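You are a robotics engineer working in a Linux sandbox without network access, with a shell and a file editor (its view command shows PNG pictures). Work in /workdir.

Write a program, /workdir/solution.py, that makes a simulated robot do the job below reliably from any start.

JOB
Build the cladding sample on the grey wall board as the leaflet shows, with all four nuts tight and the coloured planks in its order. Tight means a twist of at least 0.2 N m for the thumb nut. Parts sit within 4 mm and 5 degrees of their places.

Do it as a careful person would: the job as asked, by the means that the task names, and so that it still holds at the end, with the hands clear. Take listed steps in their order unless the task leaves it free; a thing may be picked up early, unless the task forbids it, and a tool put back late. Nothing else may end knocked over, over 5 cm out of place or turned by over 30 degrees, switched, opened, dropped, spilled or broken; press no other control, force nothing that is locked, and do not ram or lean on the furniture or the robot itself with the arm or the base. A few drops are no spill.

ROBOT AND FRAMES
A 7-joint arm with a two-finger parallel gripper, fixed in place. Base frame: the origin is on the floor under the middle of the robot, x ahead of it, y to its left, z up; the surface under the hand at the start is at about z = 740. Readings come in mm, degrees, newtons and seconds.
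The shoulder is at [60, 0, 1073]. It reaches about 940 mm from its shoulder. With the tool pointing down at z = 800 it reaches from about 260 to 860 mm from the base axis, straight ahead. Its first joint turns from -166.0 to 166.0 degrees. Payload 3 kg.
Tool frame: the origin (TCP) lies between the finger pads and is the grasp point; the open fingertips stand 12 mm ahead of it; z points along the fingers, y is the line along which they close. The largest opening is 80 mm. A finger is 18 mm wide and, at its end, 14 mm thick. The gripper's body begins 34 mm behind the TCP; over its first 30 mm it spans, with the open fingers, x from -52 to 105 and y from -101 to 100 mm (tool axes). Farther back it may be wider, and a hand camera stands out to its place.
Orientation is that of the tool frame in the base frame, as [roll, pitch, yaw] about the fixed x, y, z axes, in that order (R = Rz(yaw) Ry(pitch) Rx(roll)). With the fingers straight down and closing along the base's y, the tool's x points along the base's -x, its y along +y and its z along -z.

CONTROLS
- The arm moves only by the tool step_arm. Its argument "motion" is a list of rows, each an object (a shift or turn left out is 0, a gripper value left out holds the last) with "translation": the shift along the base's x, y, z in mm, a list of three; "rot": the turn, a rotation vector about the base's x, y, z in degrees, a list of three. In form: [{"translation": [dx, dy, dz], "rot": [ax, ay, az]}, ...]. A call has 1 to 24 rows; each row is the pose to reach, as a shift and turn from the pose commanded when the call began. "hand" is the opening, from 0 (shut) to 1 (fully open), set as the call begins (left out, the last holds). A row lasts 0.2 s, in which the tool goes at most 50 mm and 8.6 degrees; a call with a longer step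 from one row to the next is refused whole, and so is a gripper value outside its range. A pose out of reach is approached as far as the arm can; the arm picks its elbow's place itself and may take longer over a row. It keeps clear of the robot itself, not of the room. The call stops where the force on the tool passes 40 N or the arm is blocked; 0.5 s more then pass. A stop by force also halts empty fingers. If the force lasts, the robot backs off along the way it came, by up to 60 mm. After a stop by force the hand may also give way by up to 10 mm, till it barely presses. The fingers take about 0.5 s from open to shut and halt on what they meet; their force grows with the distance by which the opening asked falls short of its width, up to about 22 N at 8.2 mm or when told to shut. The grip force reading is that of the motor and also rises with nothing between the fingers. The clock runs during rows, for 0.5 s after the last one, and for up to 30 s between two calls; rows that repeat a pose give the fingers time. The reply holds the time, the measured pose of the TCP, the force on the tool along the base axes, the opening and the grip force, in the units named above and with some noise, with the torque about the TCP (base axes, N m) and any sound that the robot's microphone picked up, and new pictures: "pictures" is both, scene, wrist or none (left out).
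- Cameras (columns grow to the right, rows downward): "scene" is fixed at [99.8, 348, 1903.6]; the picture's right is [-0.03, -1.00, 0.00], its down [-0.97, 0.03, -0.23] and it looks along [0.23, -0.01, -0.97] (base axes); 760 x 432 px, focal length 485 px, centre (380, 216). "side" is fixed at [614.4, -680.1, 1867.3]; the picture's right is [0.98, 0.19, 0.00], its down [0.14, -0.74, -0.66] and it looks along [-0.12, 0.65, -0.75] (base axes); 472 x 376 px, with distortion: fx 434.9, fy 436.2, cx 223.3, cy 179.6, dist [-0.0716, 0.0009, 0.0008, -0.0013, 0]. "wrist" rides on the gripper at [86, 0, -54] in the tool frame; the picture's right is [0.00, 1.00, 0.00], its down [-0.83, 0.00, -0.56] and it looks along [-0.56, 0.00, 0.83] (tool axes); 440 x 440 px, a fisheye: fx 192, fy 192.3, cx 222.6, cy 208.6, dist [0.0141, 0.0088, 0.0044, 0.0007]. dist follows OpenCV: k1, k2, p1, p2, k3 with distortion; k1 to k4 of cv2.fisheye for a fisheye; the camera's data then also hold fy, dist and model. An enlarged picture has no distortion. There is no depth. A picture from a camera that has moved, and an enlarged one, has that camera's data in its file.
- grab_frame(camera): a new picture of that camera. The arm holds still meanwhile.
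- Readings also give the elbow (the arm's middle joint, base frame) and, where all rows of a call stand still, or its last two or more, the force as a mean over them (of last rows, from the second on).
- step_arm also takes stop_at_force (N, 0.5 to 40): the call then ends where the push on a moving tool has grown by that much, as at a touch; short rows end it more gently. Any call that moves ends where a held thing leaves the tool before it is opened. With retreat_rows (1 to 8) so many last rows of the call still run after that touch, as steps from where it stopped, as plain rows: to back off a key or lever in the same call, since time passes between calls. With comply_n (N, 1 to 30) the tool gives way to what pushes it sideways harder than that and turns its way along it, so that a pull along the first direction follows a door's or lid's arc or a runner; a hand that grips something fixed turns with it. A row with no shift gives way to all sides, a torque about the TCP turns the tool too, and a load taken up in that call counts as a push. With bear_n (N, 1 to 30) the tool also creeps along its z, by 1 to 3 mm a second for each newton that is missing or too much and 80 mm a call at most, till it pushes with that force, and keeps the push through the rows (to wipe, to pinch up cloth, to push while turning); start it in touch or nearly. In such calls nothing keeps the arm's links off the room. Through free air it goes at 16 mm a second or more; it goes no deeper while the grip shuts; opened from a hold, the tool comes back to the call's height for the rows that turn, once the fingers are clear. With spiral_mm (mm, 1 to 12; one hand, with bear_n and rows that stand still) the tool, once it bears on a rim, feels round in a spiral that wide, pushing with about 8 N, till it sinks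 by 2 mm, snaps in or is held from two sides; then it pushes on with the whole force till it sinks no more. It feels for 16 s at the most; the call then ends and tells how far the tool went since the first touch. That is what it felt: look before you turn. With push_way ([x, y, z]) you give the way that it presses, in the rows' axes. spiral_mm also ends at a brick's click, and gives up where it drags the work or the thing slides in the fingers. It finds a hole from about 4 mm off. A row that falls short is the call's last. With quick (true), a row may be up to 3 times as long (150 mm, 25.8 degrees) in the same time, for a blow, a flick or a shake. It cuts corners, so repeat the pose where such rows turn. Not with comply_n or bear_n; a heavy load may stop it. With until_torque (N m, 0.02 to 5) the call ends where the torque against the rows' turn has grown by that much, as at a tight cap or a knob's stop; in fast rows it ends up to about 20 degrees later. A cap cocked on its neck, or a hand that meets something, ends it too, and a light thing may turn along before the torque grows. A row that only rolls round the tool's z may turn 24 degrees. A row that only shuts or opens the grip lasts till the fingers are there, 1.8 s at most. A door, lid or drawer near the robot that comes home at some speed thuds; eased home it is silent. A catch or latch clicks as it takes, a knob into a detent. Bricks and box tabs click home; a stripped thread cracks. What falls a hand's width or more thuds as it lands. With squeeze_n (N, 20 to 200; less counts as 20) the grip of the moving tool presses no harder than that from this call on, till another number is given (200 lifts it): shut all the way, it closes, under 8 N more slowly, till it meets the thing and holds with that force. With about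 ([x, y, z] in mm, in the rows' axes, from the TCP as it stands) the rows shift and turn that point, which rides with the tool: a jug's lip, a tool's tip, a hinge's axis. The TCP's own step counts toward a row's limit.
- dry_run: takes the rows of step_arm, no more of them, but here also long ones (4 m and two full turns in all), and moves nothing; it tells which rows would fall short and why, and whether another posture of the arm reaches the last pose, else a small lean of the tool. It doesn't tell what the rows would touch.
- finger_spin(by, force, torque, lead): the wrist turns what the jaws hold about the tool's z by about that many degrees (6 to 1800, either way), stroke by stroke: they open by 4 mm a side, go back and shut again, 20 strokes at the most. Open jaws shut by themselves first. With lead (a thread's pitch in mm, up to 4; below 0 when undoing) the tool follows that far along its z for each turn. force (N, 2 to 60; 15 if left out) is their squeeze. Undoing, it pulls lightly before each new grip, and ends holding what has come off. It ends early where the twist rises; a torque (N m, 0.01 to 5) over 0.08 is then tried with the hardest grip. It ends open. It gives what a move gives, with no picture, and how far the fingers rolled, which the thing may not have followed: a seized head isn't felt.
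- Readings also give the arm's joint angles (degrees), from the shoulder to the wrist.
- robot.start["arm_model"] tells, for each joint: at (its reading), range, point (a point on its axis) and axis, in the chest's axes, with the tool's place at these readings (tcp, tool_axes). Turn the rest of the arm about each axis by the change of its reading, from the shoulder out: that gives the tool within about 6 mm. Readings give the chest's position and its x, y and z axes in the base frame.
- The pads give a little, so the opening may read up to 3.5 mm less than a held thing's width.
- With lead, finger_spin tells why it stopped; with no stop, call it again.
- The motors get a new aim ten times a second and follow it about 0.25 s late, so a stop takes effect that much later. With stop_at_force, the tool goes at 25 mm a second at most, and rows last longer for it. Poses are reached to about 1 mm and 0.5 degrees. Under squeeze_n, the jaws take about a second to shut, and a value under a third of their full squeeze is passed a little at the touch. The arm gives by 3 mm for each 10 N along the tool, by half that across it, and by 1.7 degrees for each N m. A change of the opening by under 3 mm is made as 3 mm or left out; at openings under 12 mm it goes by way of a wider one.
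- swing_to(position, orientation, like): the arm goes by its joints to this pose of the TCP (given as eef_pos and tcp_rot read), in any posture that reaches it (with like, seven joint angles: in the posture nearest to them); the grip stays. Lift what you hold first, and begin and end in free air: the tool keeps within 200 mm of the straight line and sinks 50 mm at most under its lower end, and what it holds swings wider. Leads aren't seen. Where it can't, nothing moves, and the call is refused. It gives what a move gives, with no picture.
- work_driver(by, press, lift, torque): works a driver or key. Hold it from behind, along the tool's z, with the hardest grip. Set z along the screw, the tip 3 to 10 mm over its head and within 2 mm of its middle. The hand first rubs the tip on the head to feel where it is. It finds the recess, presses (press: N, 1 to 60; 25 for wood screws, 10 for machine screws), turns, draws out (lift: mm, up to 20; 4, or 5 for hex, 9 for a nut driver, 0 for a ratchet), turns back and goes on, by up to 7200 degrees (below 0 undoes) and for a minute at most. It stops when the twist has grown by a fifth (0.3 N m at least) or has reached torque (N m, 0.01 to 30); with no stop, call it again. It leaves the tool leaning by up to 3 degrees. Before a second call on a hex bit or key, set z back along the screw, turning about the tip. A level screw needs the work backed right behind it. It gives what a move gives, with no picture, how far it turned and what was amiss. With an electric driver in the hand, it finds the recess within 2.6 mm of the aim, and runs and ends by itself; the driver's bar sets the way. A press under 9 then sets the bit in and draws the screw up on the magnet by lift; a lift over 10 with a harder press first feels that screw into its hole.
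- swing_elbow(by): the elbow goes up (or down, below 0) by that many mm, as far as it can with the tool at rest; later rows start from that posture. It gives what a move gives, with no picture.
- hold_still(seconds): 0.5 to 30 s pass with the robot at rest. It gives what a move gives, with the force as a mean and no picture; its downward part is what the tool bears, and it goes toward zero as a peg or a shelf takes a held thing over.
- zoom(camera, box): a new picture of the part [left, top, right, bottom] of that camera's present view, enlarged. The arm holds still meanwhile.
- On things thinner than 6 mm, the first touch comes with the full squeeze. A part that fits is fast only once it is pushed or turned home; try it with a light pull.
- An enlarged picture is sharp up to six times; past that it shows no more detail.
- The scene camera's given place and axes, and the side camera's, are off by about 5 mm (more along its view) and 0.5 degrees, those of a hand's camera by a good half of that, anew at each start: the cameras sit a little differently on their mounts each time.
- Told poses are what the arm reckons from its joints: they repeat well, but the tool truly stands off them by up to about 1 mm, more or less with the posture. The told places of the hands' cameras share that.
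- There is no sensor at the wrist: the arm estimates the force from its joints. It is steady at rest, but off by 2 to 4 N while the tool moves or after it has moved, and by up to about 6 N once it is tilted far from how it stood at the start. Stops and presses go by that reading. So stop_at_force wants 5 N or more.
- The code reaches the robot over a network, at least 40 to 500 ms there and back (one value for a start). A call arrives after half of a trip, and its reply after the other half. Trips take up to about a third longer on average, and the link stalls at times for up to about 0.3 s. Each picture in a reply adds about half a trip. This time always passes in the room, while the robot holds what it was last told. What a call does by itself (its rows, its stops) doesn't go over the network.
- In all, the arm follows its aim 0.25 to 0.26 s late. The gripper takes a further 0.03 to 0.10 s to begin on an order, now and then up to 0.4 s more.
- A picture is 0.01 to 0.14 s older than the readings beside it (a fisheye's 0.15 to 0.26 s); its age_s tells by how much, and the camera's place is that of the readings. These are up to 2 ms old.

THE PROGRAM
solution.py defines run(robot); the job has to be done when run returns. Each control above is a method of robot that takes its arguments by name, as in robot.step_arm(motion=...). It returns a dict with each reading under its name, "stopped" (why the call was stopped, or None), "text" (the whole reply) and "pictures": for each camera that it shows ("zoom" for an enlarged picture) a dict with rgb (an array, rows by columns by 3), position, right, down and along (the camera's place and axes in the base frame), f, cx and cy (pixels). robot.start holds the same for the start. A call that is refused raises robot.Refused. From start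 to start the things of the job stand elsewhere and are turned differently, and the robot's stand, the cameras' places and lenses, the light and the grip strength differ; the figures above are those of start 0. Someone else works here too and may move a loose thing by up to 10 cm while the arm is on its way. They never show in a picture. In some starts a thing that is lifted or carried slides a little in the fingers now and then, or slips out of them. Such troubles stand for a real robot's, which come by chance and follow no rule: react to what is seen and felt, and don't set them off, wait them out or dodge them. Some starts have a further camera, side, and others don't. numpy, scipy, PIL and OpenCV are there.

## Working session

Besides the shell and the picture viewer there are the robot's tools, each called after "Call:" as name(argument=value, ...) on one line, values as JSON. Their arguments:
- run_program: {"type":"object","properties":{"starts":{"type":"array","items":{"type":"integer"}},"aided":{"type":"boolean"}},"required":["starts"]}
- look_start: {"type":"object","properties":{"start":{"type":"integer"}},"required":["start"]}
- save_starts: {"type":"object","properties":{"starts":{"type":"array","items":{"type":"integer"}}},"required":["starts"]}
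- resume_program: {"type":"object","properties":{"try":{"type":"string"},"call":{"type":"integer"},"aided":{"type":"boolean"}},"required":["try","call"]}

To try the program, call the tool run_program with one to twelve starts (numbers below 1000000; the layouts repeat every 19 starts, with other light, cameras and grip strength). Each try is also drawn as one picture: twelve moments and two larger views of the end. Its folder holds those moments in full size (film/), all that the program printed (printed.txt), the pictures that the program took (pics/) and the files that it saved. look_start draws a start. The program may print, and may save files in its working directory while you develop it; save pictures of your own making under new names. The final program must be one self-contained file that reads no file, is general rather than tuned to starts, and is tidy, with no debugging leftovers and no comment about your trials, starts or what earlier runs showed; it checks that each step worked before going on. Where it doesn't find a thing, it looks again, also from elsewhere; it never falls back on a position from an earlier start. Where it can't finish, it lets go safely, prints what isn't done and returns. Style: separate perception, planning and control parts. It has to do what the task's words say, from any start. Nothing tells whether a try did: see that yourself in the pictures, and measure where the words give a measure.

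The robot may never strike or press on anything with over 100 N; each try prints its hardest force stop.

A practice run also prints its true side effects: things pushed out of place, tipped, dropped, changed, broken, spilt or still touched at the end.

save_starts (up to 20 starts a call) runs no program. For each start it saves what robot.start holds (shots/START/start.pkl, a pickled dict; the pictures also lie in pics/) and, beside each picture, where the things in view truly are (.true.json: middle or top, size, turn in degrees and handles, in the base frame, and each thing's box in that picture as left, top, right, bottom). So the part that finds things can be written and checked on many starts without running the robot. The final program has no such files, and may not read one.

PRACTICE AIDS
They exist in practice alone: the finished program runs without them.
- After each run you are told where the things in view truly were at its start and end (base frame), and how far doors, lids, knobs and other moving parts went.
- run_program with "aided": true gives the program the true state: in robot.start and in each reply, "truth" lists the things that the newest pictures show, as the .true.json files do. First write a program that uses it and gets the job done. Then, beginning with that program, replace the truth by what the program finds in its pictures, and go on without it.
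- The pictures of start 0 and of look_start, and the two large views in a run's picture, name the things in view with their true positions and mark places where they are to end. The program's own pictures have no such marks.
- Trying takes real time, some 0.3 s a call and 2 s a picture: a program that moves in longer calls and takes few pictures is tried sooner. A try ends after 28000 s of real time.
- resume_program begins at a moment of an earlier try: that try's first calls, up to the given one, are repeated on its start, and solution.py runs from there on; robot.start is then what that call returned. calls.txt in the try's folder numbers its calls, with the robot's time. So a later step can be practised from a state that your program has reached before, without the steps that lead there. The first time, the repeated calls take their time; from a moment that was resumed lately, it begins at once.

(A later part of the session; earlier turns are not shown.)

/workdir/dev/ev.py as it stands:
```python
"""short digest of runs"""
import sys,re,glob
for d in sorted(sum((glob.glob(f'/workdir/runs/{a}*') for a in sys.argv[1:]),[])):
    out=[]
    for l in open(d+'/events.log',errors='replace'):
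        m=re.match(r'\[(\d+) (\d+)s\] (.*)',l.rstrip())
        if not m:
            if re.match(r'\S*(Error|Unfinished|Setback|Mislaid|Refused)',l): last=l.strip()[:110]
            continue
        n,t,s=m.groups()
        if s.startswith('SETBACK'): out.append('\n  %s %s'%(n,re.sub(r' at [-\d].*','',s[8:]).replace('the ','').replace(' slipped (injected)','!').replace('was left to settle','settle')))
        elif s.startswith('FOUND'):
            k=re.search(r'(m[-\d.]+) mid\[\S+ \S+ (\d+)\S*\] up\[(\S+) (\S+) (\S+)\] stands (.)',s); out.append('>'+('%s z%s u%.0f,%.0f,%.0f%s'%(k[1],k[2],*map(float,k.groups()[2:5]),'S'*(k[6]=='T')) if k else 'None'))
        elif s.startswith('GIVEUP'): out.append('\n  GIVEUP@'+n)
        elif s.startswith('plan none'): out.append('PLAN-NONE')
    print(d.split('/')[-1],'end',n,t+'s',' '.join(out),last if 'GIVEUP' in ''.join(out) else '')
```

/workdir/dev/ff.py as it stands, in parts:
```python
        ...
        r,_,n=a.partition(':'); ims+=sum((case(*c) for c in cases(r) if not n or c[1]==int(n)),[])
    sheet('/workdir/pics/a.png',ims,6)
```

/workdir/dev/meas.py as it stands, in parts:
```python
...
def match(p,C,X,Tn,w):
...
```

Call:
run_program(starts=[50,51,52,53,54,55,56,57,58,59,60,61])

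```text
start 50: the program ran to its end; ended at 2292 s after 1313 calls; force stops 0; side effects: none; picture: runs/033_start50/film.png
truly, at the start (base frame, mm): wall board middle [442.0, 438.0, 767.0], turned -41.0 degrees; thermal pad middle [304.0, 282.0, 745.0], turned -12.0 degrees; wall bracket middle [-13.0, 602.0, 764.0], turned 138.0 degrees; thermal pad middle [154.0, 494.0, 745.0], turned 155.0 degrees; wall bracket middle [88.0, 544.0, 764.0], turned 107.0 degrees; thermal pad middle [182.0, 800.0, 745.0], turned -147.0 degrees; wall bracket middle [44.0, 676.0, 764.0], turned 32.0 degrees; thermal pad middle [348.0, 725.0, 745.0], turned -21.0 degrees; wall bracket middle [231.0, 674.0, 764.0], turned 131.0 degrees; insulation slab middle [705.0, 36.0, 760.0], turned 39.0 degrees; carrier rail middle [279.0, 538.0, 752.0], turned 45.0 degrees; carrier rail middle [584.0, 310.0, 752.0], turned 48.0 degrees; white plank middle [677.0, 214.0, 750.0], turned -42.0 degrees; green plank middle [535.0, 62.0, 750.0], turned -53.0 degrees; red plank middle [808.0, 336.0, 750.0], turned -140.0 degrees; black plank middle [594.0, 119.0, 750.0], turned -52.0 degrees
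truly, at the end (base frame, mm): wall board middle [442.0, 438.0, 767.0], turned -41.0 degrees; thermal pad middle [315.0, 430.0, 765.0], turned 139.0 degrees; wall bracket middle [461.0, 323.0, 794.0], turned 139.0 degrees; thermal pad middle [452.0, 312.0, 765.0], turned 139.0 degrees; wall bracket middle [423.0, 554.0, 794.0], turned -41.0 degrees; thermal pad middle [568.0, 447.0, 765.0], turned -41.0 degrees; wall bracket middle [559.0, 436.0, 794.0], turned -43.0 degrees; thermal pad middle [432.0, 565.0, 765.0], turned -41.0 degrees; wall bracket middle [324.0, 440.0, 794.0], turned 139.0 degrees; insulation slab middle [705.0, 36.0, 760.0], turned 39.0 degrees; carrier rail middle [279.0, 538.0, 752.0], turned 45.0 degrees; carrier rail middle [584.0, 310.0, 752.0], turned 48.0 degrees; white plank middle [677.0, 214.0, 750.0], turned -42.0 degrees; green plank middle [535.0, 62.0, 750.0], turned -53.0 degrees; red plank middle [808.0, 336.0, 750.0], turned -140.0 degrees; black plank middle [594.0, 119.0, 750.0], turned -52.0 degrees
The job is not done: a thumb nut could not be fitted. Not fitted: 2 x thumb nut, 1 x slab, 2 x rail, 1 x white plank, 1 x green plank, 1 x red plank, 1 x black plank.
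calls 1313 real 3389 cpu 297

start 51: the program ran to its end; ended at 2455 s after 1272 calls; force stops 1, the hardest at 40 N; side effects: none; picture: runs/033_start51/film.png
truly, at the start (base frame, mm): wall board middle [469.0, 358.0, 767.0], turned -45.0 degrees; thermal pad middle [135.0, 419.0, 745.0], turned 106.0 degrees; wall bracket middle [7.0, 506.0, 764.0], turned 159.0 degrees; thermal pad middle [209.0, 503.0, 745.0], turned -71.0 degrees; wall bracket middle [143.0, 705.0, 764.0], turned 83.0 degrees; thermal pad middle [100.0, 553.0, 745.0], turned 174.0 degrees; wall bracket middle [287.0, 581.0, 764.0], turned -31.0 degrees; thermal pad middle [361.0, 694.0, 745.0], turned -158.0 degrees; wall bracket middle [333.0, 810.0, 764.0], turned 88.0 degrees; insulation slab middle [788.0, 31.0, 760.0], turned -148.0 degrees; carrier rail middle [281.0, 446.0, 752.0], turned 46.0 degrees; carrier rail middle [568.0, 188.0, 752.0], turned 45.0 degrees; white plank middle [656.0, 126.0, 750.0], turned -45.0 degrees; green plank middle [575.0, -61.0, 750.0], turned 154.0 degrees; red plank middle [780.0, 269.0, 750.0], turned -33.0 degrees; black plank middle [600.0, 70.0, 750.0], turned -44.0 degrees
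truly, at the end (base frame, mm): wall board middle [462.0, 409.0, 767.0], turned -59.0 degrees; thermal pad middle [339.0, 440.0, 765.0], turned 121.0 degrees; wall bracket middle [481.0, 524.0, 794.0], turned -59.0 degrees; wall bracket middle [573.0, 370.0, 794.0], turned -59.0 degrees; thermal pad middle [432.0, 286.0, 765.0], turned 121.0 degrees; wall bracket middle [351.0, 447.0, 794.0], turned 120.0 degrees; thermal pad middle [585.0, 377.0, 765.0], turned -59.0 degrees; wall bracket middle [443.0, 293.0, 794.0], turned 121.0 degrees; insulation slab middle [463.0, 408.0, 780.0], turned -58.0 degrees; carrier rail middle [423.0, 386.0, 822.0], turned 121.0 degrees; carrier rail middle [501.0, 432.0, 822.0], turned 121.0 degrees; white plank middle [412.0, 494.0, 830.0], turned -150.0 degrees; green plank middle [499.0, 111.0, 760.0], turned 154.0 degrees; red plank middle [780.0, 269.0, 750.0], turned -33.0 degrees; black plank middle [600.0, 70.0, 750.0], turned -44.0 degrees; thumb nut middle [332.0, 435.0, 782.0], turned -168.0 degrees
The job is not done: a green plank cannot be found. Not fitted: 1 x green plank, 1 x red plank, 1 x black plank.
calls 1272 real 3813 cpu 285

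start 52: the program ran to its end; ended at 2407 s after 1279 calls; force stops 0; side effects: none; picture: runs/033_start52/film.png
truly, at the start (base frame, mm): wall board middle [392.0, 414.0, 767.0], turned -135.0 degrees; thermal pad middle [236.0, 617.0, 745.0], turned -39.0 degrees; wall bracket middle [-14.0, 506.0, 764.0], turned 158.0 degrees; thermal pad middle [91.0, 832.0, 745.0], turned -115.0 degrees; wall bracket middle [69.0, 580.0, 764.0], turned 33.0 degrees; thermal pad middle [267.0, 711.0, 745.0], turned -121.0 degrees; wall bracket middle [123.0, 656.0, 764.0], turned -151.0 degrees; thermal pad middle [206.0, 788.0, 745.0], turned 167.0 degrees; wall bracket middle [352.0, 795.0, 764.0], turned 16.0 degrees; insulation slab middle [676.0, 51.0, 760.0], turned 36.0 degrees; carrier rail middle [238.0, 491.0, 752.0], turned 41.0 degrees; carrier rail middle [493.0, 269.0, 752.0], turned 45.0 degrees; white plank middle [584.0, 203.0, 750.0], turned -49.0 degrees; green plank middle [462.0, 75.0, 750.0], turned -37.0 degrees; red plank middle [672.0, 275.0, 750.0], turned -35.0 degrees; black plank middle [537.0, 139.0, 750.0], turned -44.0 degrees
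truly, at the end (base frame, mm): wall board middle [392.0, 413.0, 767.0], turned -135.0 degrees; thermal pad middle [266.0, 412.0, 765.0], turned 46.0 degrees; wall bracket middle [403.0, 530.0, 794.0], turned 44.0 degrees; thermal pad middle [391.0, 287.0, 765.0], turned -135.0 degrees; wall bracket middle [276.0, 403.0, 794.0], turned 45.0 degrees; thermal pad middle [519.0, 414.0, 765.0], turned -135.0 degrees; wall bracket middle [509.0, 423.0, 794.0], turned -135.0 degrees; thermal pad middle [393.0, 540.0, 765.0], turned 45.0 degrees; wall bracket middle [382.0, 297.0, 794.0], turned -135.0 degrees; insulation slab middle [14.0, 538.0, 766.0], turned 151.0 degrees; carrier rail middle [237.0, 492.0, 752.0], turned 41.0 degrees; carrier rail middle [493.0, 269.0, 752.0], turned 45.0 degrees; white plank middle [584.0, 203.0, 750.0], turned -49.0 degrees; green plank middle [462.0, 75.0, 750.0], turned -37.0 degrees; red plank middle [672.0, 275.0, 750.0], turned -35.0 degrees; black plank middle [537.0, 139.0, 750.0], turned -44.0 degrees
The job is not done: row 1 steps farther than a row can; nothing moved. Not fitted: 1 x slab, 2 x rail, 1 x white plank, 1 x green plank, 1 x red plank, 1 x black plank.
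calls 1279 real 3716 cpu 307

start 53: the program ran to its end; ended at 2244 s after 1234 calls; force stops 0; side effects: none; picture: runs/033_start53/film.png
truly, at the start (base frame, mm): wall board middle [443.0, 366.0, 767.0], turned -43.0 degrees; thermal pad middle [125.0, 442.0, 745.0], turned -40.0 degrees; wall bracket middle [-5.0, 517.0, 764.0], turned -150.0 degrees; thermal pad middle [269.0, 692.0, 745.0], turned 117.0 degrees; wall bracket middle [103.0, 539.0, 764.0], turned -59.0 degrees; thermal pad middle [301.0, 608.0, 745.0], turned -142.0 degrees; wall bracket middle [95.0, 654.0, 764.0], turned 105.0 degrees; thermal pad middle [203.0, 578.0, 745.0], turned -165.0 degrees; wall bracket middle [253.0, 802.0, 764.0], turned -122.0 degrees; insulation slab middle [867.0, 51.0, 760.0], turned 37.0 degrees; carrier rail middle [279.0, 467.0, 752.0], turned 45.0 degrees; carrier rail middle [573.0, 217.0, 752.0], turned 47.0 degrees; white plank middle [682.0, 87.0, 750.0], turned -45.0 degrees; green plank middle [558.0, -14.0, 750.0], turned -43.0 degrees; red plank middle [844.0, 320.0, 750.0], turned 127.0 degrees; black plank middle [582.0, 72.0, 750.0], turned -50.0 degrees
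truly, at the end (base frame, mm): wall board middle [440.0, 364.0, 767.0], turned -43.0 degrees; thermal pad middle [434.0, 491.0, 765.0], turned -43.0 degrees; wall bracket middle [323.0, 371.0, 794.0], turned 137.0 degrees; thermal pad middle [567.0, 369.0, 765.0], turned -43.0 degrees; wall bracket middle [426.0, 481.0, 794.0], turned -43.0 degrees; thermal pad middle [446.0, 238.0, 765.0], turned 137.0 degrees; wall bracket middle [455.0, 248.0, 794.0], turned 137.0 degrees; thermal pad middle [314.0, 361.0, 765.0], turned 137.0 degrees; wall bracket middle [557.0, 359.0, 794.0], turned -43.0 degrees; insulation slab middle [440.0, 365.0, 780.0], turned 137.0 degrees; carrier rail middle [471.0, 397.0, 822.0], turned 137.0 degrees; carrier rail middle [410.0, 331.0, 822.0], turned 137.0 degrees; white plank middle [368.0, 432.0, 830.0], turned -133.0 degrees; green plank middle [417.0, 386.0, 830.0], turned 47.0 degrees; red plank middle [715.0, 300.0, 750.0], turned 126.0 degrees; black plank middle [582.0, 72.0, 750.0], turned -50.0 degrees
The job is not done: a red plank could not be fitted. Not fitted: 1 x red plank, 1 x black plank.
calls 1234 real 4086 cpu 452

start 54: the program ran to its end; ended at 1830 s after 972 calls; force stops 1, the hardest at 40 N; side effects: none; picture: runs/033_start54/film.png
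truly, at the start (base frame, mm): wall board middle [517.0, 349.0, 767.0], turned -45.0 degrees; thermal pad middle [227.0, 428.0, 745.0], turned -43.0 degrees; wall bracket middle [88.0, 558.0, 764.0], turned 94.0 degrees; thermal pad middle [164.0, 464.0, 745.0], turned 148.0 degrees; wall bracket middle [295.0, 613.0, 764.0], turned -48.0 degrees; thermal pad middle [280.0, 497.0, 745.0], turned -35.0 degrees; wall bracket middle [191.0, 696.0, 764.0], turned -4.0 degrees; thermal pad middle [435.0, 656.0, 745.0], turned 109.0 degrees; wall bracket middle [371.0, 788.0, 764.0], turned -174.0 degrees; insulation slab middle [814.0, -11.0, 760.0], turned 43.0 degrees; carrier rail middle [338.0, 451.0, 752.0], turned 44.0 degrees; carrier rail middle [624.0, 199.0, 752.0], turned 43.0 degrees; white plank middle [714.0, 130.0, 750.0], turned -34.0 degrees; green plank middle [584.0, 4.0, 750.0], turned -65.0 degrees; red plank middle [861.0, 240.0, 750.0], turned -105.0 degrees; black plank middle [671.0, 59.0, 750.0], turned -42.0 degrees
truly, at the end (base frame, mm): wall board middle [515.0, 348.0, 767.0], turned -45.0 degrees; thermal pad middle [389.0, 349.0, 765.0], turned 134.0 degrees; wall bracket middle [506.0, 465.0, 794.0], turned -45.0 degrees; thermal pad middle [516.0, 474.0, 765.0], turned -45.0 degrees; wall bracket middle [398.0, 359.0, 794.0], turned 134.0 degrees; thermal pad middle [642.0, 347.0, 765.0], turned -45.0 degrees; wall bracket middle [632.0, 337.0, 794.0], turned -45.0 degrees; thermal pad middle [516.0, 221.0, 765.0], turned 135.0 degrees; wall bracket middle [525.0, 230.0, 794.0], turned 135.0 degrees; insulation slab middle [515.0, 348.0, 780.0], turned 135.0 degrees; carrier rail middle [238.0, 522.0, 751.0], turned 136.0 degrees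; carrier rail middle [624.0, 199.0, 752.0], turned 43.0 degrees; white plank middle [714.0, 130.0, 750.0], turned -34.0 degrees; green plank middle [584.0, 4.0, 750.0], turned -65.0 degrees; red plank middle [861.0, 240.0, 750.0], turned -105.0 degrees; black plank middle [671.0, 59.0, 750.0], turned -42.0 degrees
The job is not done: row 1 steps farther than a row can; nothing moved. Not fitted: 2 x rail, 1 x white plank, 1 x green plank, 1 x red plank, 1 x black plank.
calls 972 real 2925 cpu 163

start 55: the program ran to its end; ended at 2344 s after 1219 calls; force stops 0; side effects: none; picture: runs/033_start55/film.png
truly, at the start (base frame, mm): wall board middle [462.0, 440.0, 767.0], turned -51.0 degrees; thermal pad middle [109.0, 457.0, 745.0], turned -58.0 degrees; wall bracket middle [59.0, 545.0, 764.0], turned 63.0 degrees; thermal pad middle [-55.0, 624.0, 745.0], turned -27.0 degrees; wall bracket middle [88.0, 649.0, 764.0], turned 12.0 degrees; thermal pad middle [230.0, 575.0, 745.0], turned -77.0 degrees; wall bracket middle [209.0, 688.0, 764.0], turned -50.0 degrees; thermal pad middle [321.0, 666.0, 745.0], turned 144.0 degrees; wall bracket middle [293.0, 824.0, 764.0], turned 176.0 degrees; insulation slab middle [797.0, 119.0, 760.0], turned 47.0 degrees; carrier rail middle [290.0, 536.0, 752.0], turned 45.0 degrees; carrier rail middle [558.0, 258.0, 752.0], turned 42.0 degrees; white plank middle [653.0, 197.0, 750.0], turned -42.0 degrees; green plank middle [526.0, 64.0, 750.0], turned -35.0 degrees; red plank middle [771.0, 334.0, 750.0], turned -47.0 degrees; black plank middle [599.0, 129.0, 750.0], turned -45.0 degrees
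truly, at the end (base frame, mm): wall board middle [463.0, 439.0, 767.0], turned -51.0 degrees; thermal pad middle [337.0, 453.0, 765.0], turned 129.0 degrees; wall bracket middle [461.0, 322.0, 794.0], turned 129.0 degrees; thermal pad middle [476.0, 565.0, 765.0], turned -51.0 degrees; wall bracket middle [579.0, 417.0, 794.0], turned -51.0 degrees; thermal pad middle [589.0, 426.0, 765.0], turned -51.0 degrees; wall bracket middle [464.0, 557.0, 794.0], turned -52.0 degrees; thermal pad middle [451.0, 313.0, 765.0], turned -51.0 degrees; wall bracket middle [348.0, 461.0, 794.0], turned 129.0 degrees; insulation slab middle [463.0, 440.0, 780.0], turned 129.0 degrees; carrier rail middle [498.0, 469.0, 822.0], turned -51.0 degrees; carrier rail middle [428.0, 411.0, 822.0], turned 129.0 degrees; white plank middle [547.0, 311.0, 789.0], turned -63.0 degrees; green plank middle [526.0, 64.0, 750.0], turned -35.0 degrees; red plank middle [771.0, 334.0, 750.0], turned -47.0 degrees; black plank middle [599.0, 129.0, 750.0], turned -45.0 degrees
The job is not done: a white plank cannot be found. Not fitted: 1 x white plank, 1 x green plank, 1 x red plank, 1 x black plank.
calls 1219 real 3909 cpu 298

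start 56: the program ran to its end; ended at 2341 s after 1294 calls; force stops 0; side effects: none; picture: runs/033_start56/film.png
truly, at the start (base frame, mm): wall board middle [715.0, 2.0, 767.0], turned -88.0 degrees; thermal pad middle [614.0, 346.0, 745.0], turned 87.0 degrees; wall bracket middle [516.0, 297.0, 764.0], turned 138.0 degrees; thermal pad middle [622.0, 269.0, 745.0], turned -87.0 degrees; wall bracket middle [538.0, 443.0, 764.0], turned 33.0 degrees; thermal pad middle [771.0, 251.0, 745.0], turned -95.0 degrees; wall bracket middle [742.0, 442.0, 764.0], turned 62.0 degrees; thermal pad middle [867.0, 336.0, 745.0], turned 123.0 degrees; wall bracket middle [768.0, 334.0, 764.0], turned 90.0 degrees; insulation slab middle [581.0, -494.0, 760.0], turned 159.0 degrees; carrier rail middle [678.0, 183.0, 752.0], turned 0.0 degrees; carrier rail middle [671.0, -203.0, 752.0], turned -8.0 degrees; white plank middle [720.0, -324.0, 750.0], turned -91.0 degrees; green plank middle [523.0, -327.0, 750.0], turned -81.0 degrees; red plank middle [826.0, -344.0, 750.0], turned -88.0 degrees; black plank middle [625.0, -329.0, 750.0], turned -84.0 degrees
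truly, at the end (base frame, mm): wall board middle [715.0, 1.0, 767.0], turned -88.0 degrees; thermal pad middle [800.0, 96.0, 765.0], turned -87.0 degrees; wall bracket middle [636.0, 88.0, 794.0], turned 92.0 degrees; thermal pad middle [622.0, 87.0, 765.0], turned 92.0 degrees; wall bracket middle [794.0, -85.0, 794.0], turned -88.0 degrees; thermal pad middle [808.0, -84.0, 765.0], turned -87.0 degrees; wall bracket middle [644.0, -92.0, 794.0], turned 93.0 degrees; thermal pad middle [629.0, -92.0, 765.0], turned 93.0 degrees; wall bracket middle [786.0, 94.0, 794.0], turned -87.0 degrees; insulation slab middle [716.0, 1.0, 780.0], turned -88.0 degrees; carrier rail middle [671.0, 0.0, 822.0], turned 92.0 degrees; carrier rail middle [760.0, 4.0, 822.0], turned 93.0 degrees; white plank middle [711.0, 102.0, 830.0], turned -178.0 degrees; green plank middle [715.0, 36.0, 830.0], turned 2.0 degrees; red plank middle [717.0, -30.0, 830.0], turned 2.0 degrees; black plank middle [720.0, -97.0, 830.0], turned 3.0 degrees
calls 1294 real 3824 cpu 263

start 57: the program ran to its end; ended at 1669 s after 1021 calls; force stops 0; side effects: none; picture: runs/033_start57/film.png
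truly, at the start (base frame, mm): wall board middle [454.0, 371.0, 767.0], turned -45.0 degrees; thermal pad middle [215.0, 516.0, 745.0], turned -14.0 degrees; wall bracket middle [127.0, 456.0, 764.0], turned -12.0 degrees; thermal pad middle [16.0, 616.0, 745.0], turned 151.0 degrees; wall bracket middle [332.0, 703.0, 764.0], turned -177.0 degrees; thermal pad middle [158.0, 725.0, 745.0], turned 119.0 degrees; wall bracket middle [91.0, 656.0, 764.0], turned 29.0 degrees; thermal pad middle [160.0, 585.0, 745.0], turned -117.0 degrees; wall bracket middle [268.0, 600.0, 764.0], turned 40.0 degrees; insulation slab middle [714.0, -63.0, 760.0], turned -116.0 degrees; carrier rail middle [257.0, 458.0, 752.0], turned 47.0 degrees; carrier rail middle [567.0, 203.0, 752.0], turned 48.0 degrees; white plank middle [655.0, 123.0, 750.0], turned -50.0 degrees; green plank middle [476.0, 20.0, 750.0], turned -52.0 degrees; red plank middle [734.0, 201.0, 750.0], turned 149.0 degrees; black plank middle [580.0, 60.0, 750.0], turned -41.0 degrees
truly, at the end (base frame, mm): wall board middle [454.0, 370.0, 767.0], turned -45.0 degrees; thermal pad middle [454.0, 497.0, 765.0], turned -45.0 degrees; wall bracket middle [571.0, 360.0, 794.0], turned -45.0 degrees; thermal pad middle [581.0, 369.0, 765.0], turned -45.0 degrees; wall bracket middle [338.0, 381.0, 794.0], turned 135.0 degrees; thermal pad middle [455.0, 244.0, 765.0], turned -45.0 degrees; wall bracket middle [464.0, 253.0, 794.0], turned 135.0 degrees; thermal pad middle [328.0, 371.0, 765.0], turned 135.0 degrees; wall bracket middle [444.0, 487.0, 794.0], turned -45.0 degrees; insulation slab middle [714.0, -63.0, 760.0], turned -116.0 degrees; carrier rail middle [256.0, 458.0, 752.0], turned 47.0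 degrees; carrier rail middle [567.0, 203.0, 752.0], turned 48.0 degrees; white plank middle [655.0, 123.0, 750.0], turned -50.0 degrees; green plank middle [476.0, 20.0, 750.0], turned -52.0 degrees; red plank middle [734.0, 201.0, 750.0], turned 149.0 degrees; black plank middle [580.0, 60.0, 750.0], turned -41.0 degrees
The job is not done: a thumb nut lies where the hand cannot get at it. Not fitted: 1 x thumb nut, 1 x slab, 2 x rail, 1 x white plank, 1 x green plank, 1 x red plank, 1 x black plank.
calls 1021 real 2877 cpu 198

start 58: the program ran to its end; ended at 3777 s after 2009 calls; force stops 0; side effects: none; picture: runs/033_start58/film.png
truly, at the start (base frame, mm): wall board middle [460.0, 444.0, 767.0], turned -52.0 degrees; thermal pad middle [324.0, 671.0, 745.0], turned -81.0 degrees; wall bracket middle [29.0, 645.0, 764.0], turned -6.0 degrees; thermal pad middle [69.0, 486.0, 745.0], turned 6.0 degrees; wall bracket middle [163.0, 551.0, 764.0], turned -135.0 degrees; thermal pad middle [104.0, 727.0, 745.0], turned 157.0 degrees; wall bracket middle [178.0, 636.0, 764.0], turned -158.0 degrees; thermal pad middle [418.0, 763.0, 745.0], turned -145.0 degrees; wall bracket middle [304.0, 837.0, 764.0], turned 81.0 degrees; insulation slab middle [754.0, 66.0, 760.0], turned 35.0 degrees; carrier rail middle [279.0, 538.0, 752.0], turned 45.0 degrees; carrier rail middle [535.0, 244.0, 752.0], turned 46.0 degrees; white plank middle [657.0, 189.0, 750.0], turned -47.0 degrees; green plank middle [535.0, 94.0, 750.0], turned -49.0 degrees; red plank middle [771.0, 291.0, 750.0], turned -11.0 degrees; black plank middle [611.0, 124.0, 750.0], turned -43.0 degrees
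truly, at the end (base frame, mm): wall board middle [459.0, 443.0, 767.0], turned -52.0 degrees; thermal pad middle [474.0, 569.0, 765.0], turned -53.0 degrees; wall bracket middle [463.0, 561.0, 794.0], turned -52.0 degrees; thermal pad middle [584.0, 427.0, 765.0], turned -52.0 degrees; wall bracket middle [344.0, 469.0, 794.0], turned 128.0 degrees; thermal pad middle [333.0, 461.0, 765.0], turned 128.0 degrees; wall bracket middle [454.0, 327.0, 794.0], turned 127.0 degrees; thermal pad middle [444.0, 318.0, 765.0], turned 127.0 degrees; wall bracket middle [574.0, 418.0, 794.0], turned -53.0 degrees; insulation slab middle [458.0, 443.0, 780.0], turned 128.0 degrees; carrier rail middle [495.0, 471.0, 822.0], turned 128.0 degrees; carrier rail middle [423.0, 417.0, 822.0], turned -52.0 degrees; white plank middle [398.0, 523.0, 830.0], turned -143.0 degrees; green plank middle [439.0, 470.0, 830.0], turned 38.0 degrees; red plank middle [652.0, 292.0, 750.0], turned 52.0 degrees; black plank middle [611.0, 124.0, 750.0], turned -43.0 degrees
The job is not done: a red plank could not be fitted. Not fitted: 1 x red plank, 1 x black plank.
calls 2009 real 5123 cpu 569

start 59: the program ran to its end; ended at 2634 s after 1483 calls; force stops 0; side effects: none; picture: runs/033_start59/film.png
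truly, at the start (base frame, mm): wall board middle [474.0, 389.0, 767.0], turned -43.0 degrees; thermal pad middle [224.0, 311.0, 745.0], turned -119.0 degrees; wall bracket middle [73.0, 527.0, 764.0], turned 115.0 degrees; thermal pad middle [237.0, 546.0, 745.0], turned -57.0 degrees; wall bracket middle [311.0, 809.0, 764.0], turned 8.0 degrees; thermal pad middle [344.0, 614.0, 745.0], turned 147.0 degrees; wall bracket middle [153.0, 422.0, 764.0], turned 27.0 degrees; thermal pad middle [297.0, 687.0, 745.0], turned 173.0 degrees; wall bracket middle [162.0, 620.0, 764.0], turned -116.0 degrees; insulation slab middle [707.0, 13.0, 760.0], turned 44.0 degrees; carrier rail middle [335.0, 524.0, 752.0], turned 45.0 degrees; carrier rail middle [556.0, 205.0, 752.0], turned 43.0 degrees; white plank middle [636.0, 126.0, 750.0], turned -39.0 degrees; green plank middle [572.0, 51.0, 750.0], turned -47.0 degrees; red plank middle [829.0, 295.0, 750.0], turned 8.0 degrees; black plank middle [832.0, 11.0, 750.0], turned -144.0 degrees
truly, at the end (base frame, mm): wall board middle [475.0, 389.0, 767.0], turned -43.0 degrees; thermal pad middle [481.0, 262.0, 765.0], turned 137.0 degrees; wall bracket middle [593.0, 383.0, 794.0], turned -43.0 degrees; thermal pad middle [349.0, 385.0, 765.0], turned 138.0 degrees; wall bracket middle [490.0, 272.0, 794.0], turned 138.0 degrees; thermal pad middle [602.0, 393.0, 765.0], turned -43.0 degrees; wall bracket middle [460.0, 505.0, 794.0], turned -44.0 degrees; thermal pad middle [470.0, 516.0, 765.0], turned -43.0 degrees; wall bracket middle [358.0, 395.0, 794.0], turned 137.0 degrees; insulation slab middle [475.0, 388.0, 780.0], turned 137.0 degrees; carrier rail middle [445.0, 355.0, 822.0], turned -43.0 degrees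; carrier rail middle [506.0, 422.0, 822.0], turned 138.0 degrees; white plank middle [401.0, 456.0, 830.0], turned -132.0 degrees; green plank middle [451.0, 411.0, 830.0], turned 48.0 degrees; red plank middle [498.0, 367.0, 830.0], turned 48.0 degrees; black plank middle [547.0, 322.0, 830.0], turned -132.0 degrees
The job is not done: a red plank lies where the hand cannot get at it. Not fitted: 1 x red plank.
calls 1483 real 4316 cpu 541

start 60: the program did not end by itself; ended at 1335 s after 773 calls; force stops 0; side effects: none; picture: runs/033_start60/film.png
truly, at the start (base frame, mm): wall board middle [437.0, 436.0, 767.0], turned -42.0 degrees; thermal pad middle [99.0, 471.0, 745.0], turned -44.0 degrees; wall bracket middle [87.0, 586.0, 764.0], turned 58.0 degrees; thermal pad middle [381.0, 793.0, 745.0], turned -120.0 degrees; wall bracket middle [164.0, 831.0, 764.0], turned -78.0 degrees; thermal pad middle [255.0, 599.0, 745.0], turned -53.0 degrees; wall bracket middle [181.0, 543.0, 764.0], turned -41.0 degrees; thermal pad middle [244.0, 773.0, 745.0], turned 35.0 degrees; wall bracket middle [127.0, 689.0, 764.0], turned 0.0 degrees; insulation slab middle [774.0, 76.0, 760.0], turned -160.0 degrees; carrier rail middle [279.0, 538.0, 752.0], turned 45.0 degrees; carrier rail middle [590.0, 293.0, 752.0], turned 41.0 degrees; white plank middle [655.0, 197.0, 750.0], turned -45.0 degrees; green plank middle [499.0, 98.0, 750.0], turned -53.0 degrees; red plank middle [832.0, 355.0, 750.0], turned -137.0 degrees; black plank middle [595.0, 137.0, 750.0], turned -45.0 degrees
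truly, at the end (base frame, mm): wall board middle [437.0, 435.0, 767.0], turned -42.0 degrees; thermal pad middle [563.0, 443.0, 765.0], turned -42.0 degrees; wall bracket middle [554.0, 433.0, 794.0], turned -42.0 degrees; thermal pad middle [446.0, 309.0, 765.0], turned 139.0 degrees; wall bracket middle [319.0, 439.0, 794.0], turned 139.0 degrees; thermal pad middle [429.0, 562.0, 765.0], turned -41.0 degrees; wall bracket middle [455.0, 319.0, 794.0], turned 139.0 degrees; thermal pad middle [310.0, 429.0, 765.0], turned 139.0 degrees; wall bracket middle [420.0, 552.0, 794.0], turned -42.0 degrees; insulation slab middle [614.0, 309.0, 790.0], turned -98.0 degrees; carrier rail middle [279.0, 538.0, 752.0], turned 45.0 degrees; carrier rail middle [589.0, 293.0, 752.0], turned 41.0 degrees; white plank middle [655.0, 197.0, 750.0], turned -45.0 degrees; green plank middle [499.0, 98.0, 750.0], turned -53.0 degrees; red plank middle [832.0, 355.0, 750.0], turned -137.0 degrees; black plank middle [595.0, 137.0, 750.0], turned -45.0 degrees

start 61: the program ran to its end; ended at 1573 s after 951 calls; force stops 0; side effects: none; picture: runs/033_start61/film.png
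truly, at the start (base frame, mm): wall board middle [436.0, 406.0, 767.0], turned -42.0 degrees; thermal pad middle [164.0, 515.0, 745.0], turned 103.0 degrees; wall bracket middle [56.0, 511.0, 764.0], turned -125.0 degrees; thermal pad middle [244.0, 600.0, 745.0], turned 151.0 degrees; wall bracket middle [114.0, 682.0, 764.0], turned 44.0 degrees; thermal pad middle [316.0, 671.0, 745.0], turned 50.0 degrees; wall bracket middle [167.0, 783.0, 764.0], turned -112.0 degrees; thermal pad middle [213.0, 691.0, 745.0], turned 49.0 degrees; wall bracket middle [387.0, 813.0, 764.0], turned -145.0 degrees; insulation slab middle [732.0, 36.0, 760.0], turned -132.0 degrees; carrier rail middle [314.0, 553.0, 752.0], turned 48.0 degrees; carrier rail middle [554.0, 264.0, 752.0], turned 45.0 degrees; white plank middle [861.0, 352.0, 750.0], turned -35.0 degrees; green plank middle [529.0, 37.0, 750.0], turned -44.0 degrees; red plank middle [735.0, 276.0, 750.0], turned -64.0 degrees; black plank middle [671.0, 126.0, 750.0], turned -105.0 degrees
truly, at the end (base frame, mm): wall board middle [435.0, 405.0, 767.0], turned -43.0 degrees; thermal pad middle [441.0, 279.0, 765.0], turned 137.0 degrees; wall bracket middle [318.0, 410.0, 794.0], turned 138.0 degrees; thermal pad middle [309.0, 401.0, 765.0], turned 137.0 degrees; wall bracket middle [420.0, 521.0, 794.0], turned -43.0 degrees; thermal pad middle [429.0, 532.0, 765.0], turned -43.0 degrees; wall bracket middle [451.0, 289.0, 794.0], turned 135.0 degrees; thermal pad middle [561.0, 411.0, 765.0], turned -42.0 degrees; wall bracket middle [552.0, 400.0, 794.0], turned -42.0 degrees; insulation slab middle [732.0, 36.0, 760.0], turned -132.0 degrees; carrier rail middle [314.0, 553.0, 752.0], turned 48.0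 degrees; carrier rail middle [554.0, 264.0, 752.0], turned 45.0 degrees; white plank middle [861.0, 352.0, 750.0], turned -35.0 degrees; green plank middle [529.0, 37.0, 750.0], turned -44.0 degrees; red plank middle [735.0, 276.0, 750.0], turned -64.0 degrees; black plank middle [671.0, 126.0, 750.0], turned -105.0 degrees
The job is not done: a thumb nut could not be fitted. Not fitted: 1 x thumb nut, 1 x slab, 2 x rail, 1 x white plank, 1 x green plank, 1 x red plank, 1 x black plank.
calls 951 real 2719 cpu 148
```

```bash
cd /workdir; python3 dev/ev.py 033 | python3 -c "
import sys,re
# compact: join lines, collapse repeats
for blk in re.split(r'(?m)^(?=033)',sys.stdin.read()):
    L=[l.strip() for l in blk.strip().split('\n') if l.strip()]
    if L: print(L[0],'|',' | '.join(l.replace('slipped out of fingers','SLIP').replace('thumb ','').replace('fingers did not get hold of','nohold').replace('u0,0,10','U').replace('u-0,0,10','U').replace('u0,-0,10','U').replace('u-0,-0,10','U') for l in L[1:])[:1500],'\n')
"
```

```text
033_start50 end 1311 2290s | 43 pad! >m0.97 z758 u0,4,9 | 73 pad settle >m0.95 z747 u-0,1,10 | 108 pad settle >m0.94 z747 u-0,1,10 | 139 pad! >m0.96 z747 u-0,1,10 | 173 pad settle >m0.95 z747 u-0,1,10 | 207 pad settle >m0.95 z747 u-0,1,10 | 242 pad settle >m0.95 z747 u-0,1,10 | 276 pad settle >m0.94 z747 u-0,1,10 | 311 pad settle >m0.92 z746 u-0,1,10 | 346 pad settle >m0.94 z747 u-0,1,10 | 381 pad settle >m0.92 z747 u0,1,10 | 416 pad settle >m0.94 z747 u-0,1,10 | 451 pad settle >m0.93 z747 u-0,1,10 | 577 pad SLIP >m0.89 z745 US | 637 bracket! >m0.95 z764 US | 706 bracket! >m0.83 z825 u1,6,8 | 804 nut! >m0.95 z783 U | 1070 nut! >m0.81 z748 US | 1116 nut is not on its stud >m0.74 z776 U >m0.67 z776 u-1,0,10 | 1152 there is no room to turn nut | 1161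 there is no room to turn nut | 1170 there is no room to turn nut | 1179 there is no room to turn nut | 1188 there is no room to turn nut | 1197 there is no room to turn nut | 1206 there is no room to turn nut | 1215 there is no room to turn nut | 1224 there is no room to turn nut | 1233 there is no room to turn nut | 1242 there is no room to turn nut | 1251 there is no room to turn nut | 1260 there is no room to turn nut | 1269 there is no room to turn nut | 1278 there is no room to turn nut | 1287 there is no room to turn nut | 1296 there is no room to turn nut | 1305 there is no room to turn nut | GIVEUP@1310 lib.Unfinished: a nut could not be fitted 

033_start51 end 1270 2450s | 48 pad! >m0.87 z768 U | 102 pad! >m0.99 z764 U | 200 bracket! >m0.94 z764 US | 283 bracket! >m0.85 z789 u-0,8,5 | 316 bracket settle >m0.95 z764 US | 415 nut! >m0.92 z768 U | 611 nut! >m0.94 z768 U | 808 slab! >m0.99 z782 U | 874 rail! >m0.89 z768 u-1,-1,10 | 909 rail settle >m0.97 z750 u-0,10,0 | 948 rail settle >m0.93 z751 u-0,10,-0 | 980 rail settle >m0.88 z754 U | 1062 plank! >m0.74 z794 u-4,6,7 >m0.75 z794 u-4,6,7 | 1148 plank! >m0.59 z759 u-0,-5,9 >m0.58 z758 u-0,4,9 >m-0.16 z819 u-1,1,10 >m-0.54 z763 u-4,9,-0 >m-0.17 z770 u3,-6,8 >m0.64 z758 u0,4,9 >m0.56 z758 u-0,4,9 | GIVEUP@1269 lib.Unfinished: a green plank cannot be found 

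033_start52 end 1276 2401s | 42 pad! >m0.95 z763 u0,-7,7 | 78 pad settle >m0.95 z745 US | 126 pad! >m0.92 z745 US | 248 bracket! >m0.85 z785 u-0,-6,8 | 283 bracket settle >m0.96 z764 US | 319 bracket does not lie on its seat >m0.94 z794 U | 341 bracket does not lie on its seat >m0.93 z794 U | 364 bracket does not lie on its seat >m0.94 z794 U | 386 bracket does not lie on its seat >m0.87 z794 U | 410 bracket does not lie on its seat >m0.93 z794 U | 447 bracket! >m0.93 z779 u10,-0,0 | 482 bracket settle >m0.95 z764 US | 601 nut! >m0.88 z767 u-0,0,-10 | 634 nut settle >m0.83 z752 u-10,0,-0 | 667 nut settle >m0.96 z748 US | 696 nut! >m0.97 z748 US | 1045 slab! >m0.97 z765 u-0,10,0 | 1083 slab settle >m0.96 z765 u-0,10,0 | 1116 slab settle >m0.96 z765 u-0,10,0 | 1147 slab settle >m0.97 z765 u0,10,0 | 1179 slab settle >m0.91 z764 u-0,10,0 | 1210 slab settle >m0.96 z764 u-0,10,0 | 1241 slab settle >m0.92 z765 u0,10,0 | 1272 slab settle | GIVEUP@1275 Refused: row 1 steps farther than a row can; nothing moved 

033_start53 end 1232 2240s | 51 pad! >m0.98 z764 U | 117 pad! >m0.97 z774 u5,0,9 | 149 pad settle >m0.90 z745 US | 226 bracket! >m0.96 z766 u-0,-1,10 | 296 bracket! >m0.96 z784 U | 405 nut! >m0.97 z769 U | 581 nut! >m0.96 z748 US | 766 nohold slab | 783 slab! >m1.00 z779 U | 820 rail! >m0.97 z766 u1,10,-3 | 854 rail settle >m0.87 z752 US | 923 plank! >m0.93 z750 US | GIVEUP@1231 lib.Unfinished: a red plank could not be fitted 

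033_start54 end 970 1825s | 45 pad! >m0.89 z745 US | 116 pad! >m0.88 z764 U | 183 bracket! >m0.87 z770 u-0,7,7 | 217 bracket settle >m0.92 z764 US | 272 bracket! >m0.93 z764 US | 381 nut! >m0.70 z748 US >m0.90 z748 u-0,0,-10 | 426 hand did not get there (out of reach) >m0.89 z748 u-0,0,-10 | 479 nut settle >m0.86 z752 u-10,0,-0 | 514 nut settle >m0.90 z748 US | 866 slab! >m0.99 z809 u-2,5,9 | 935 rail! >m0.89 z750 u-0,10,-0 | 966 rail settle | GIVEUP@969 Refused: row 1 steps farther than a row can; nothing moved 

033_start55 end 1217 2339s | 41 pad! >m0.99 z745 US | 72 nohold pad | 125 pad! >m0.95 z767 u-1,-0,10 | 156 pad settle >m0.89 z745 US | 240 bracket! >m0.94 z790 u-4,-0,9 | 273 bracket settle >m0.97 z766 u0,1,10 | 324 bracket! >m0.91 z790 u3,-0,10 | 357 bracket settle >m0.95 z764 US | 489 nut! >m0.95 z748 US | 671 nut! >m0.98 z748 US | 853 slab! >m0.95 z760 US | 903 rail! >m0.91 z812 U | 968 plank! >m0.65 z789 u5,-2,8 >m0.60 z789 u-5,2,8 >m0.60 z789 u-5,2,8 >m0.59 z789 u-5,2,8 >m-0.97 z753 u5,9,1 >m0.62 z761 u0,9,5 >m0.44 z781 u-3,9,2 >m-0.85 z750 u-6,8,0 >m0.33 z777 u-3,6,8 >m0.53 z773 u1,8,-6 >m0.54 z770 u0,10,2 >m0.53 z845 u3,6,-7 >m0.42 z765 u-0,10,2 >m0.62 z789 u-5,3,8 >m0.59 z789 u-5,2,8 | GIVEUP@1216 lib.Unfinished: a white plank cannot be found 

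033_start56 end 1293 2337s | 43 pad! >m0.95 z745 US | 114 pad! >m1.00 z764 U | 236 bracket! >m0.94 z764 US | 310 bracket! >m0.95 z760 u-10,-0,0 | 345 bracket settle >m0.96 z764 US | 443 nut! >m0.96 z782 U | 715 nut! >m0.93 z749 u-0,0,-10 | 752 nut settle >m0.94 z748 US | 930 nohold slab | 948 slab! >m0.99 z760 US | 998 rail! >m0.82 z752 u0,0,-10 | 1038 rail settle >m0.85 z752 US | 1106 plank! >m0.77 z760 u0,5,9 >m0.76 z760 u0,5,9 | 1194 plank! >m0.98 z844 U 

033_start57 end 1019 1664s | 47 pad! >m0.91 z764 U | 114 pad! >m0.93 z748 U | 202 bracket! >m0.91 z776 u-4,4,8 | 235 bracket settle >m0.94 z764 US | 289 bracket! >m0.87 z784 U | 382 nut! >m0.90 z748 US | 575 nohold nut | 597 nut! >m0.70 z748 US >m0.71 z748 US | 791 no nut was found where it was expected | 862 no nut was found where it was expected | 933 no nut was found where it was expected | 990 nut is not on its stud >m0.67 z774 U >m0.71 z774 U PLAN-NONE | GIVEUP@1018 lib.Unfinished: a nut lies where the hand cannot get at it 

033_start58 end 2007 3771s | 49 pad! >m0.92 z764 U | 121 pad! >m0.93 z765 U | 207 bracket! >m0.43 z764 u1,0,10 >m0.88 z780 u-10,-0,0 | 255 bracket settle >m0.94 z764 US | 308 bracket! >m0.90 z783 U | 422 nut! >m0.93 z768 U | 552 nut! >m0.95 z748 US | 819 nohold slab | 837 slab! >m0.94 z810 u-2,6,8 | 881 nohold slab | 895 nohold slab | 909 nohold slab | 923 nohold slab | 938 nohold slab | 972 rail! >m0.91 z750 u0,10,-0 | 1006 rail settle >m0.84 z750 U | 1089 plank! >m0.90 z750 US | 1158 plank! >m0.79 z752 u-0,1,-10 >m0.73 z750 u0,1,-10 | 1206 red plank settle >m0.81 z753 u0,0,-10 | 1241 red plank settle >m0.78 z749 u-0,0,-10 >m0.74 z752 u-0,-0,-10 | 1277 fallen red plank has shifted >m0.78 z753 u-0,-0,-10 >m0.74 z752 u-0,-0,-10 | 1314 fallen red plank has shifted >m0.79 z752 u0,-0,-10 >m0.75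 z750 u-0,-0,-10 | 1365 red plank settle >m0.80 z749 u-0,0,-10 | 1401 red plank settle >m0.76 z752 u-0,-0,-10 >m0.76 z752 u0,0,-10 | 1437 fallen red plank has shifted >m0.77 z753 u-0,0,-10 >m0.79 z752 u0,0,-10 | 1474 fallen red plank has shifted >m0.79 z749 u-0,0,-10 >m0.74 z753 u-0,-0,-10 | 1511 fallen red plank has shifted >m0.80 z753 u-0,-0,-10 >m0.74 z752 u-0,-0,-10 | 1561 red plank settle >m0.75 z752 u-0,1,-10 >m0.74 z752 u0,0,-10 | 1602 fallen red plank has shifted >m0.77 z749 u0,0,-10 >m0.78 z749 u-0,0,-10 | 1650 red plank settle >m0.75 z752 u-0,0,-10 >m0.77 z753 u-0,-0,-10 | 1696 red plank settle >m0.78 z752 u0,2,-10 >m0.77 z753 u-0,-0,-10 | 1735 fallen red plank has shifted >m0.75 z751 u-0,-0,-10 >m0.79 z749 u 

033_start59 end 1481 2631s | 43 pad! >m0.90 z745 US | 113 pad! >m0.96 z765 U | 185 bracket! >m0.95 z788 U | 241 bracket! >m0.96 z764 US | 348 nut! >m0.96 z768 U | 526 nut! >m0.94 z772 U | 721 slab! >m1.00 z782 U | 784 rail! >m0.07 z769 u2,7,7 >m0.22 z773 u2,3,-9 >m-4.47 z706 u9,0,-4 >m-0.51 z723 u-0,5,-8 >m0.27 z787 u3,8,-5 >m-0.10 z738 u-0,-8,-6 >m-0.28 z734 u0,4,-9 >m0.74 z816 u0,-0,-10 >m0.05 z773 u2,8,5 >m0.25 z747 u-0,8,-6 >m0.02 z744 u0,7,-7 >m0.12 z786 u-1,6,-8 >m0.01 z782 u1,3,-10 >m0.56 z817 u-0,2,-10 >m0.43 z816 u1,4,-9 >m0.87 z817 U | 1054 rail settle >m0.83 z752 US | 1123 plank! >m0.92 z844 U | 1191 plank! >m0.97 z750 US | 1274 red plank does not lie on its seat >m0.60 z830 U >m0.59 z830 U >m-0.76 z766 u-9,2,4 >m0.37 z748 U >m-0.14 z794 u10,1,-0 >m0.58 z829 U >m0.58 z830 U >m0.61 z830 U >m0.58 z830 U >m0.59 z829 U >m0.60 z830 U >m0.66 z830 U >m0.62 z830 U PLAN-NONE | GIVEUP@1480 lib.Unfinished: a red plank lies where the hand cannot get at it 

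033_start60 end 773 1334s | 42 pad! >m0.95 z765 U | 115 pad! >m0.97 z765 U | 171 bracket! >m0.96 z764 US | 242 bracket! >m0.94 z789 u-0,9,5 | 274 bracket settle >m0.94 z764 US | 376 nut! >m0.96 z748 US | 562 nut! >m0.97 z748 US | 753 slab! 

033_start61 end 949 1570s | 44 nohold pad | 62 pad! >m0.98 z752 u1,1,10 | 128 pad! >m0.98 z766 U | 215 bracket! >m0.96 z764 US | 289 bracket! >m0.87 z782 u-5,1,9 | 398 nut! >m0.96 z769 U | 593 nut! >m0.80 z748 US | 761 nut does not run down its stud >m0.73 z776 U >m0.75 z776 U | 793 there is no room to turn nut | 801 there is no room to turn nut | 809 there is no room to turn nut | 817 there is no room to turn nut | 827 there is no room to turn nut | 835 there is no room to turn nut | 843 there is no room to turn nut | 852 there is no room to turn nut | 860 there is no room to turn nut | 868 there is no room to turn nut | 876 there is no room to turn nut | 884 there is no room to turn nut | 894 there is no room to turn nut | 902 there is no room to turn nut | 910 there is no room to turn nut | 919 there is no room to turn nut | 927 there is no room to turn nut | 935 there is no room to turn nut | 943 there is no room to turn nut | GIVEUP@948 lib.Unfinished: a nut could not be fitted 
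```

```bash
cd /workdir && cat > dev/e.sh <<'EOF'
#!/bin/bash
# e.sh run from to [calls]  -> events between call numbers
f=runs/$1/events.log; [ -n "$4" ] && f=runs/$1/calls.log
awk -v a=$2 -v b=$3 '{ if (match($0,/^(\[| \.)[0-9]+/)) n=substr($0,RSTART+($0~/^\[/?1:2),RLENGTH)+0; if (n>=a && n<=b) print }' $f | sed -E 's/ cpu[0-9.]+//; s/^\[([0-9]+) [0-9]+s\]/\1/; s/stop_at_force/saf/; s/the commanded pose.*//' | cut -c1-${W:-190}
EOF
chmod +x dev/e.sh; echo F; dev/e.sh 033_start53 985 1060 | grep -a "plan\|SETB\|close" | head -14; echo G; dev/e.sh 033_start59 1250 1275; echo L; dev/e.sh 033_start52 305 342 | grep -av feel; tail -5 runs/033_start60/printed.txt | cut -c1-200; free -m
```

```text
F
985 close red plank d[-0.2 0.0 0.0 -0.2] sup0.99 n302
985 plan red plank DRAG c2.6 tilt-30 tw0 s0.14 w0 p0.0 at 843.6 319.7 740.0 127.0 -86.9 -23.3 0.0
994 close red plank d[0.1 -0.0 0.0 -0.1] sup1.00 n302
994 ADVANCE red plank
994 plan red plank DRAG c0.7 tilt-0 tw20 s0.06 w0 p0.0 at 758.3 296.8 740.0 127.1 -30.3 17.5 0.0
997 close red plank d[0.5 -0.1 0.0 -0.2] sup0.99 n302
997 plan red plank DRAG c0.7 tilt-0 tw0 s0.06 w0 p0.0 at 758.1 297.2 740.0 126.9 -35.0 0.0 0.0
1000 close red plank d[0.2 -0.2 0.0 0.0] sup0.99 n302
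1000 plan red plank DRAG c0.7 tilt-0 tw20 s0.06 w0 p0.0 at 758.1 297.5 740.0 126.9 -30.3 17.5 0.0
1009 close red plank d[0.0 0.3 0.0 0.1] sup0.99 n302
1009 ADVANCE red plank
1009 plan red plank DRAG c0.7 tilt-0 tw20 s0.00 w0 p0.0 at 729.9 313.9 740.0 127.0 -30.3 -17.5 0.0
1012 close red plank d[0.1 -0.1 0.0 0.0] sup0.99 n302
1012 plan red plank DRAG c0.7 tilt-0 tw20 s0.00 w0 p0.0 at 729.9 314.1 740.0 127.1 -30.3 -17.5 0.0
G
1250 board d[-0.1 0.0 0.2 -0.0] sup0.81 n900
1250 onboard red plank d[0.0 -0.7 -0.8 0.2 -0.0 0.2] z59.2 sup0.97 n258
1250 ADVANCE black plank
1250 plan black plank seat c4.7 tilt-0 tw36 s0.43 w48 p6.0 at 831.9 11.2 740.0 36.7 547.7 322.1 820.0 48.3
1252 take_in missing []
1253 close black plank d[0.2 0.3 0.0 0.1] sup0.92 n258
1253 plan black plank seat c3.8 tilt-0 tw36 s0.42 w48 p6.0 at 831.4 12.3 740.0 36.7 547.7 322.1 820.0 48.3
1256 feel False off[0.2 -0.1 -0.3] w59.7
1258 feel False off[-0.3 -1.2 -0.8] w47.8
1261 inhand black plank d[0.2 0.0 0.2 -0.0 -0.2 -0.0] sup0.95 n232
1261 board d[-0.5 -0.6 0.2 0.3] sup0.83 n320
1263 feel False off[-0.1 -0.1 1.4] w47.8
1265 feel False off[-0.0 -0.2 -0.5] w51.6
1267 board d[-0.1 0.2 0.6 -0.3] sup0.77 n886
1267 onboard black plank d[-0.2 0.2 -1.1 -0.0 -0.1 -0.0] z58.9 sup0.97 n258
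1270 board d[0.0 1.2 0.4 0.3] sup0.88 n900
1270 onboard white plank d[0.1 0.5 -0.0 1.2 0.2 -0.1] z60.0 sup0.97 n313
1272 board d[0.3 -0.4 -0.4 -0.2] sup0.84 n900
1272 onboard green plank d[0.1 -0.0 -0.2 0.1 0.1 0.0] z59.8 sup0.98 n256
1274 board d[-0.2 -0.3 0.4 -0.1] sup0.79 n900
1274 onboard red plank d[0.8 2.9 -0.8 3.5 -1.6 -0.3] z59.2 sup0.96 n256
1274 SETBACK the red plank does not lie on its seat
1275 feel False off[0.0 0.5 -0.1] w79.7
L
313 inhand bracket d[0.4 0.2 -0.1 -0.0 0.4 -0.4] sup0.90 n144
313 board d[-0.5 2.1 0.3 0.1] sup0.96 n159
319 board d[-0.1 0.3 0.8 -0.1] sup0.82 n300
319 onboard bracket d[0.2 2.7 -3.1 0.4 0.0 -0.2] z6.9 sup0.81 n201
319 SETBACK the bracket does not lie on its seat
335 round at 276.5 403.2 740.0
335 FOUND bracket m0.94 mid[275.8 403.9 794.3] up[0.0 0.0 10.0] stands False
335 take_in missing []
335 take_in missing []
335 ADVANCE bracket
335 rescue roll0 lay incl0 roll0 up[0.0 0.0 10.0]
335 plan bracket seat c0.2 tilt-0 tw75 s0.00 w40 p6.0 at 275.8 403.9 769.8 44.9 276.5 403.2 770.0 45.0
337 rescue roll0 lay incl0 roll0 up[0.0 0.0 10.0]
337 plan bracket seat c0.2 tilt-0 tw75 s0.00 w40 p6.0 at 275.8 403.9 769.8 44.9 276.5 403.2 770.0 45.0
341 board d[0.0 0.1 1.1 0.0] sup0.83 n300
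341 onboard bracket d[0.1 2.4 -2.8 0.3 -0.0 -0.2] z7.2 sup0.82 n203
341 SETBACK the bracket does not lie on its seat
               total        used        free      shared  buff/cache   available
Mem:            3984         381        2846          13        1001        3603
Swap:              0           0           0
```

```bash
cd /workdir && cat > dev/rv.py <<'EOF'
"""rv.py size cols run:call[:idx] ... -> round views, cropped round the overlay"""
import sys,glob,cv2,numpy as np
sz,cols=int(sys.argv[1]),int(sys.argv[2]); ims=[]
for a in sys.argv[3:]:
    r,n,*ix=a.split(':'); 
    fs=sorted(glob.glob(f'/workdir/runs/{r if "_" in r else "033_start"+r}/v*_round0b.jpg')); f=min((f for f in fs if int(f.split('/v')[-1][:4])>=int(n)),key=lambda f:int(f.split('/v')[-1][:4]))
    for i in (ix[0] if ix else '02'):
        im=cv2.imread(f.replace('round0','round'+i)); red=(im[...,2]>200)&(im[...,1]<60)&(im[...,0]<60)
        if red.sum()>20:
            y,x=np.nonzero(red); c=np.array([np.median(x),np.median(y)]); h=int(max(np.ptp(np.percentile(x,(2,98))),np.ptp(np.percentile(y,(2,98))))*.65+14)
            im=cv2.getRectSubPix(im,(2*h,2*h),tuple(c))
        im=cv2.resize(im,(sz,sz),interpolation=cv2.INTER_CUBIC); cv2.putText(im,a,(3,12),0,.4,(0,255,255),1); ims.append(im)
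ims+=[0*ims[0]]*(-len(ims)%cols)
cv2.imwrite('/workdir/pics/a.png',np.vstack([np.hstack(ims[i:i+cols]) for i in range(0,len(ims),cols)]))
EOF
python3 dev/rv.py 240 6 50:140 55:274 53:227 50:1071 57:598 61:594 58:1207 55:969 51:1149
```

```text
(no output)
```

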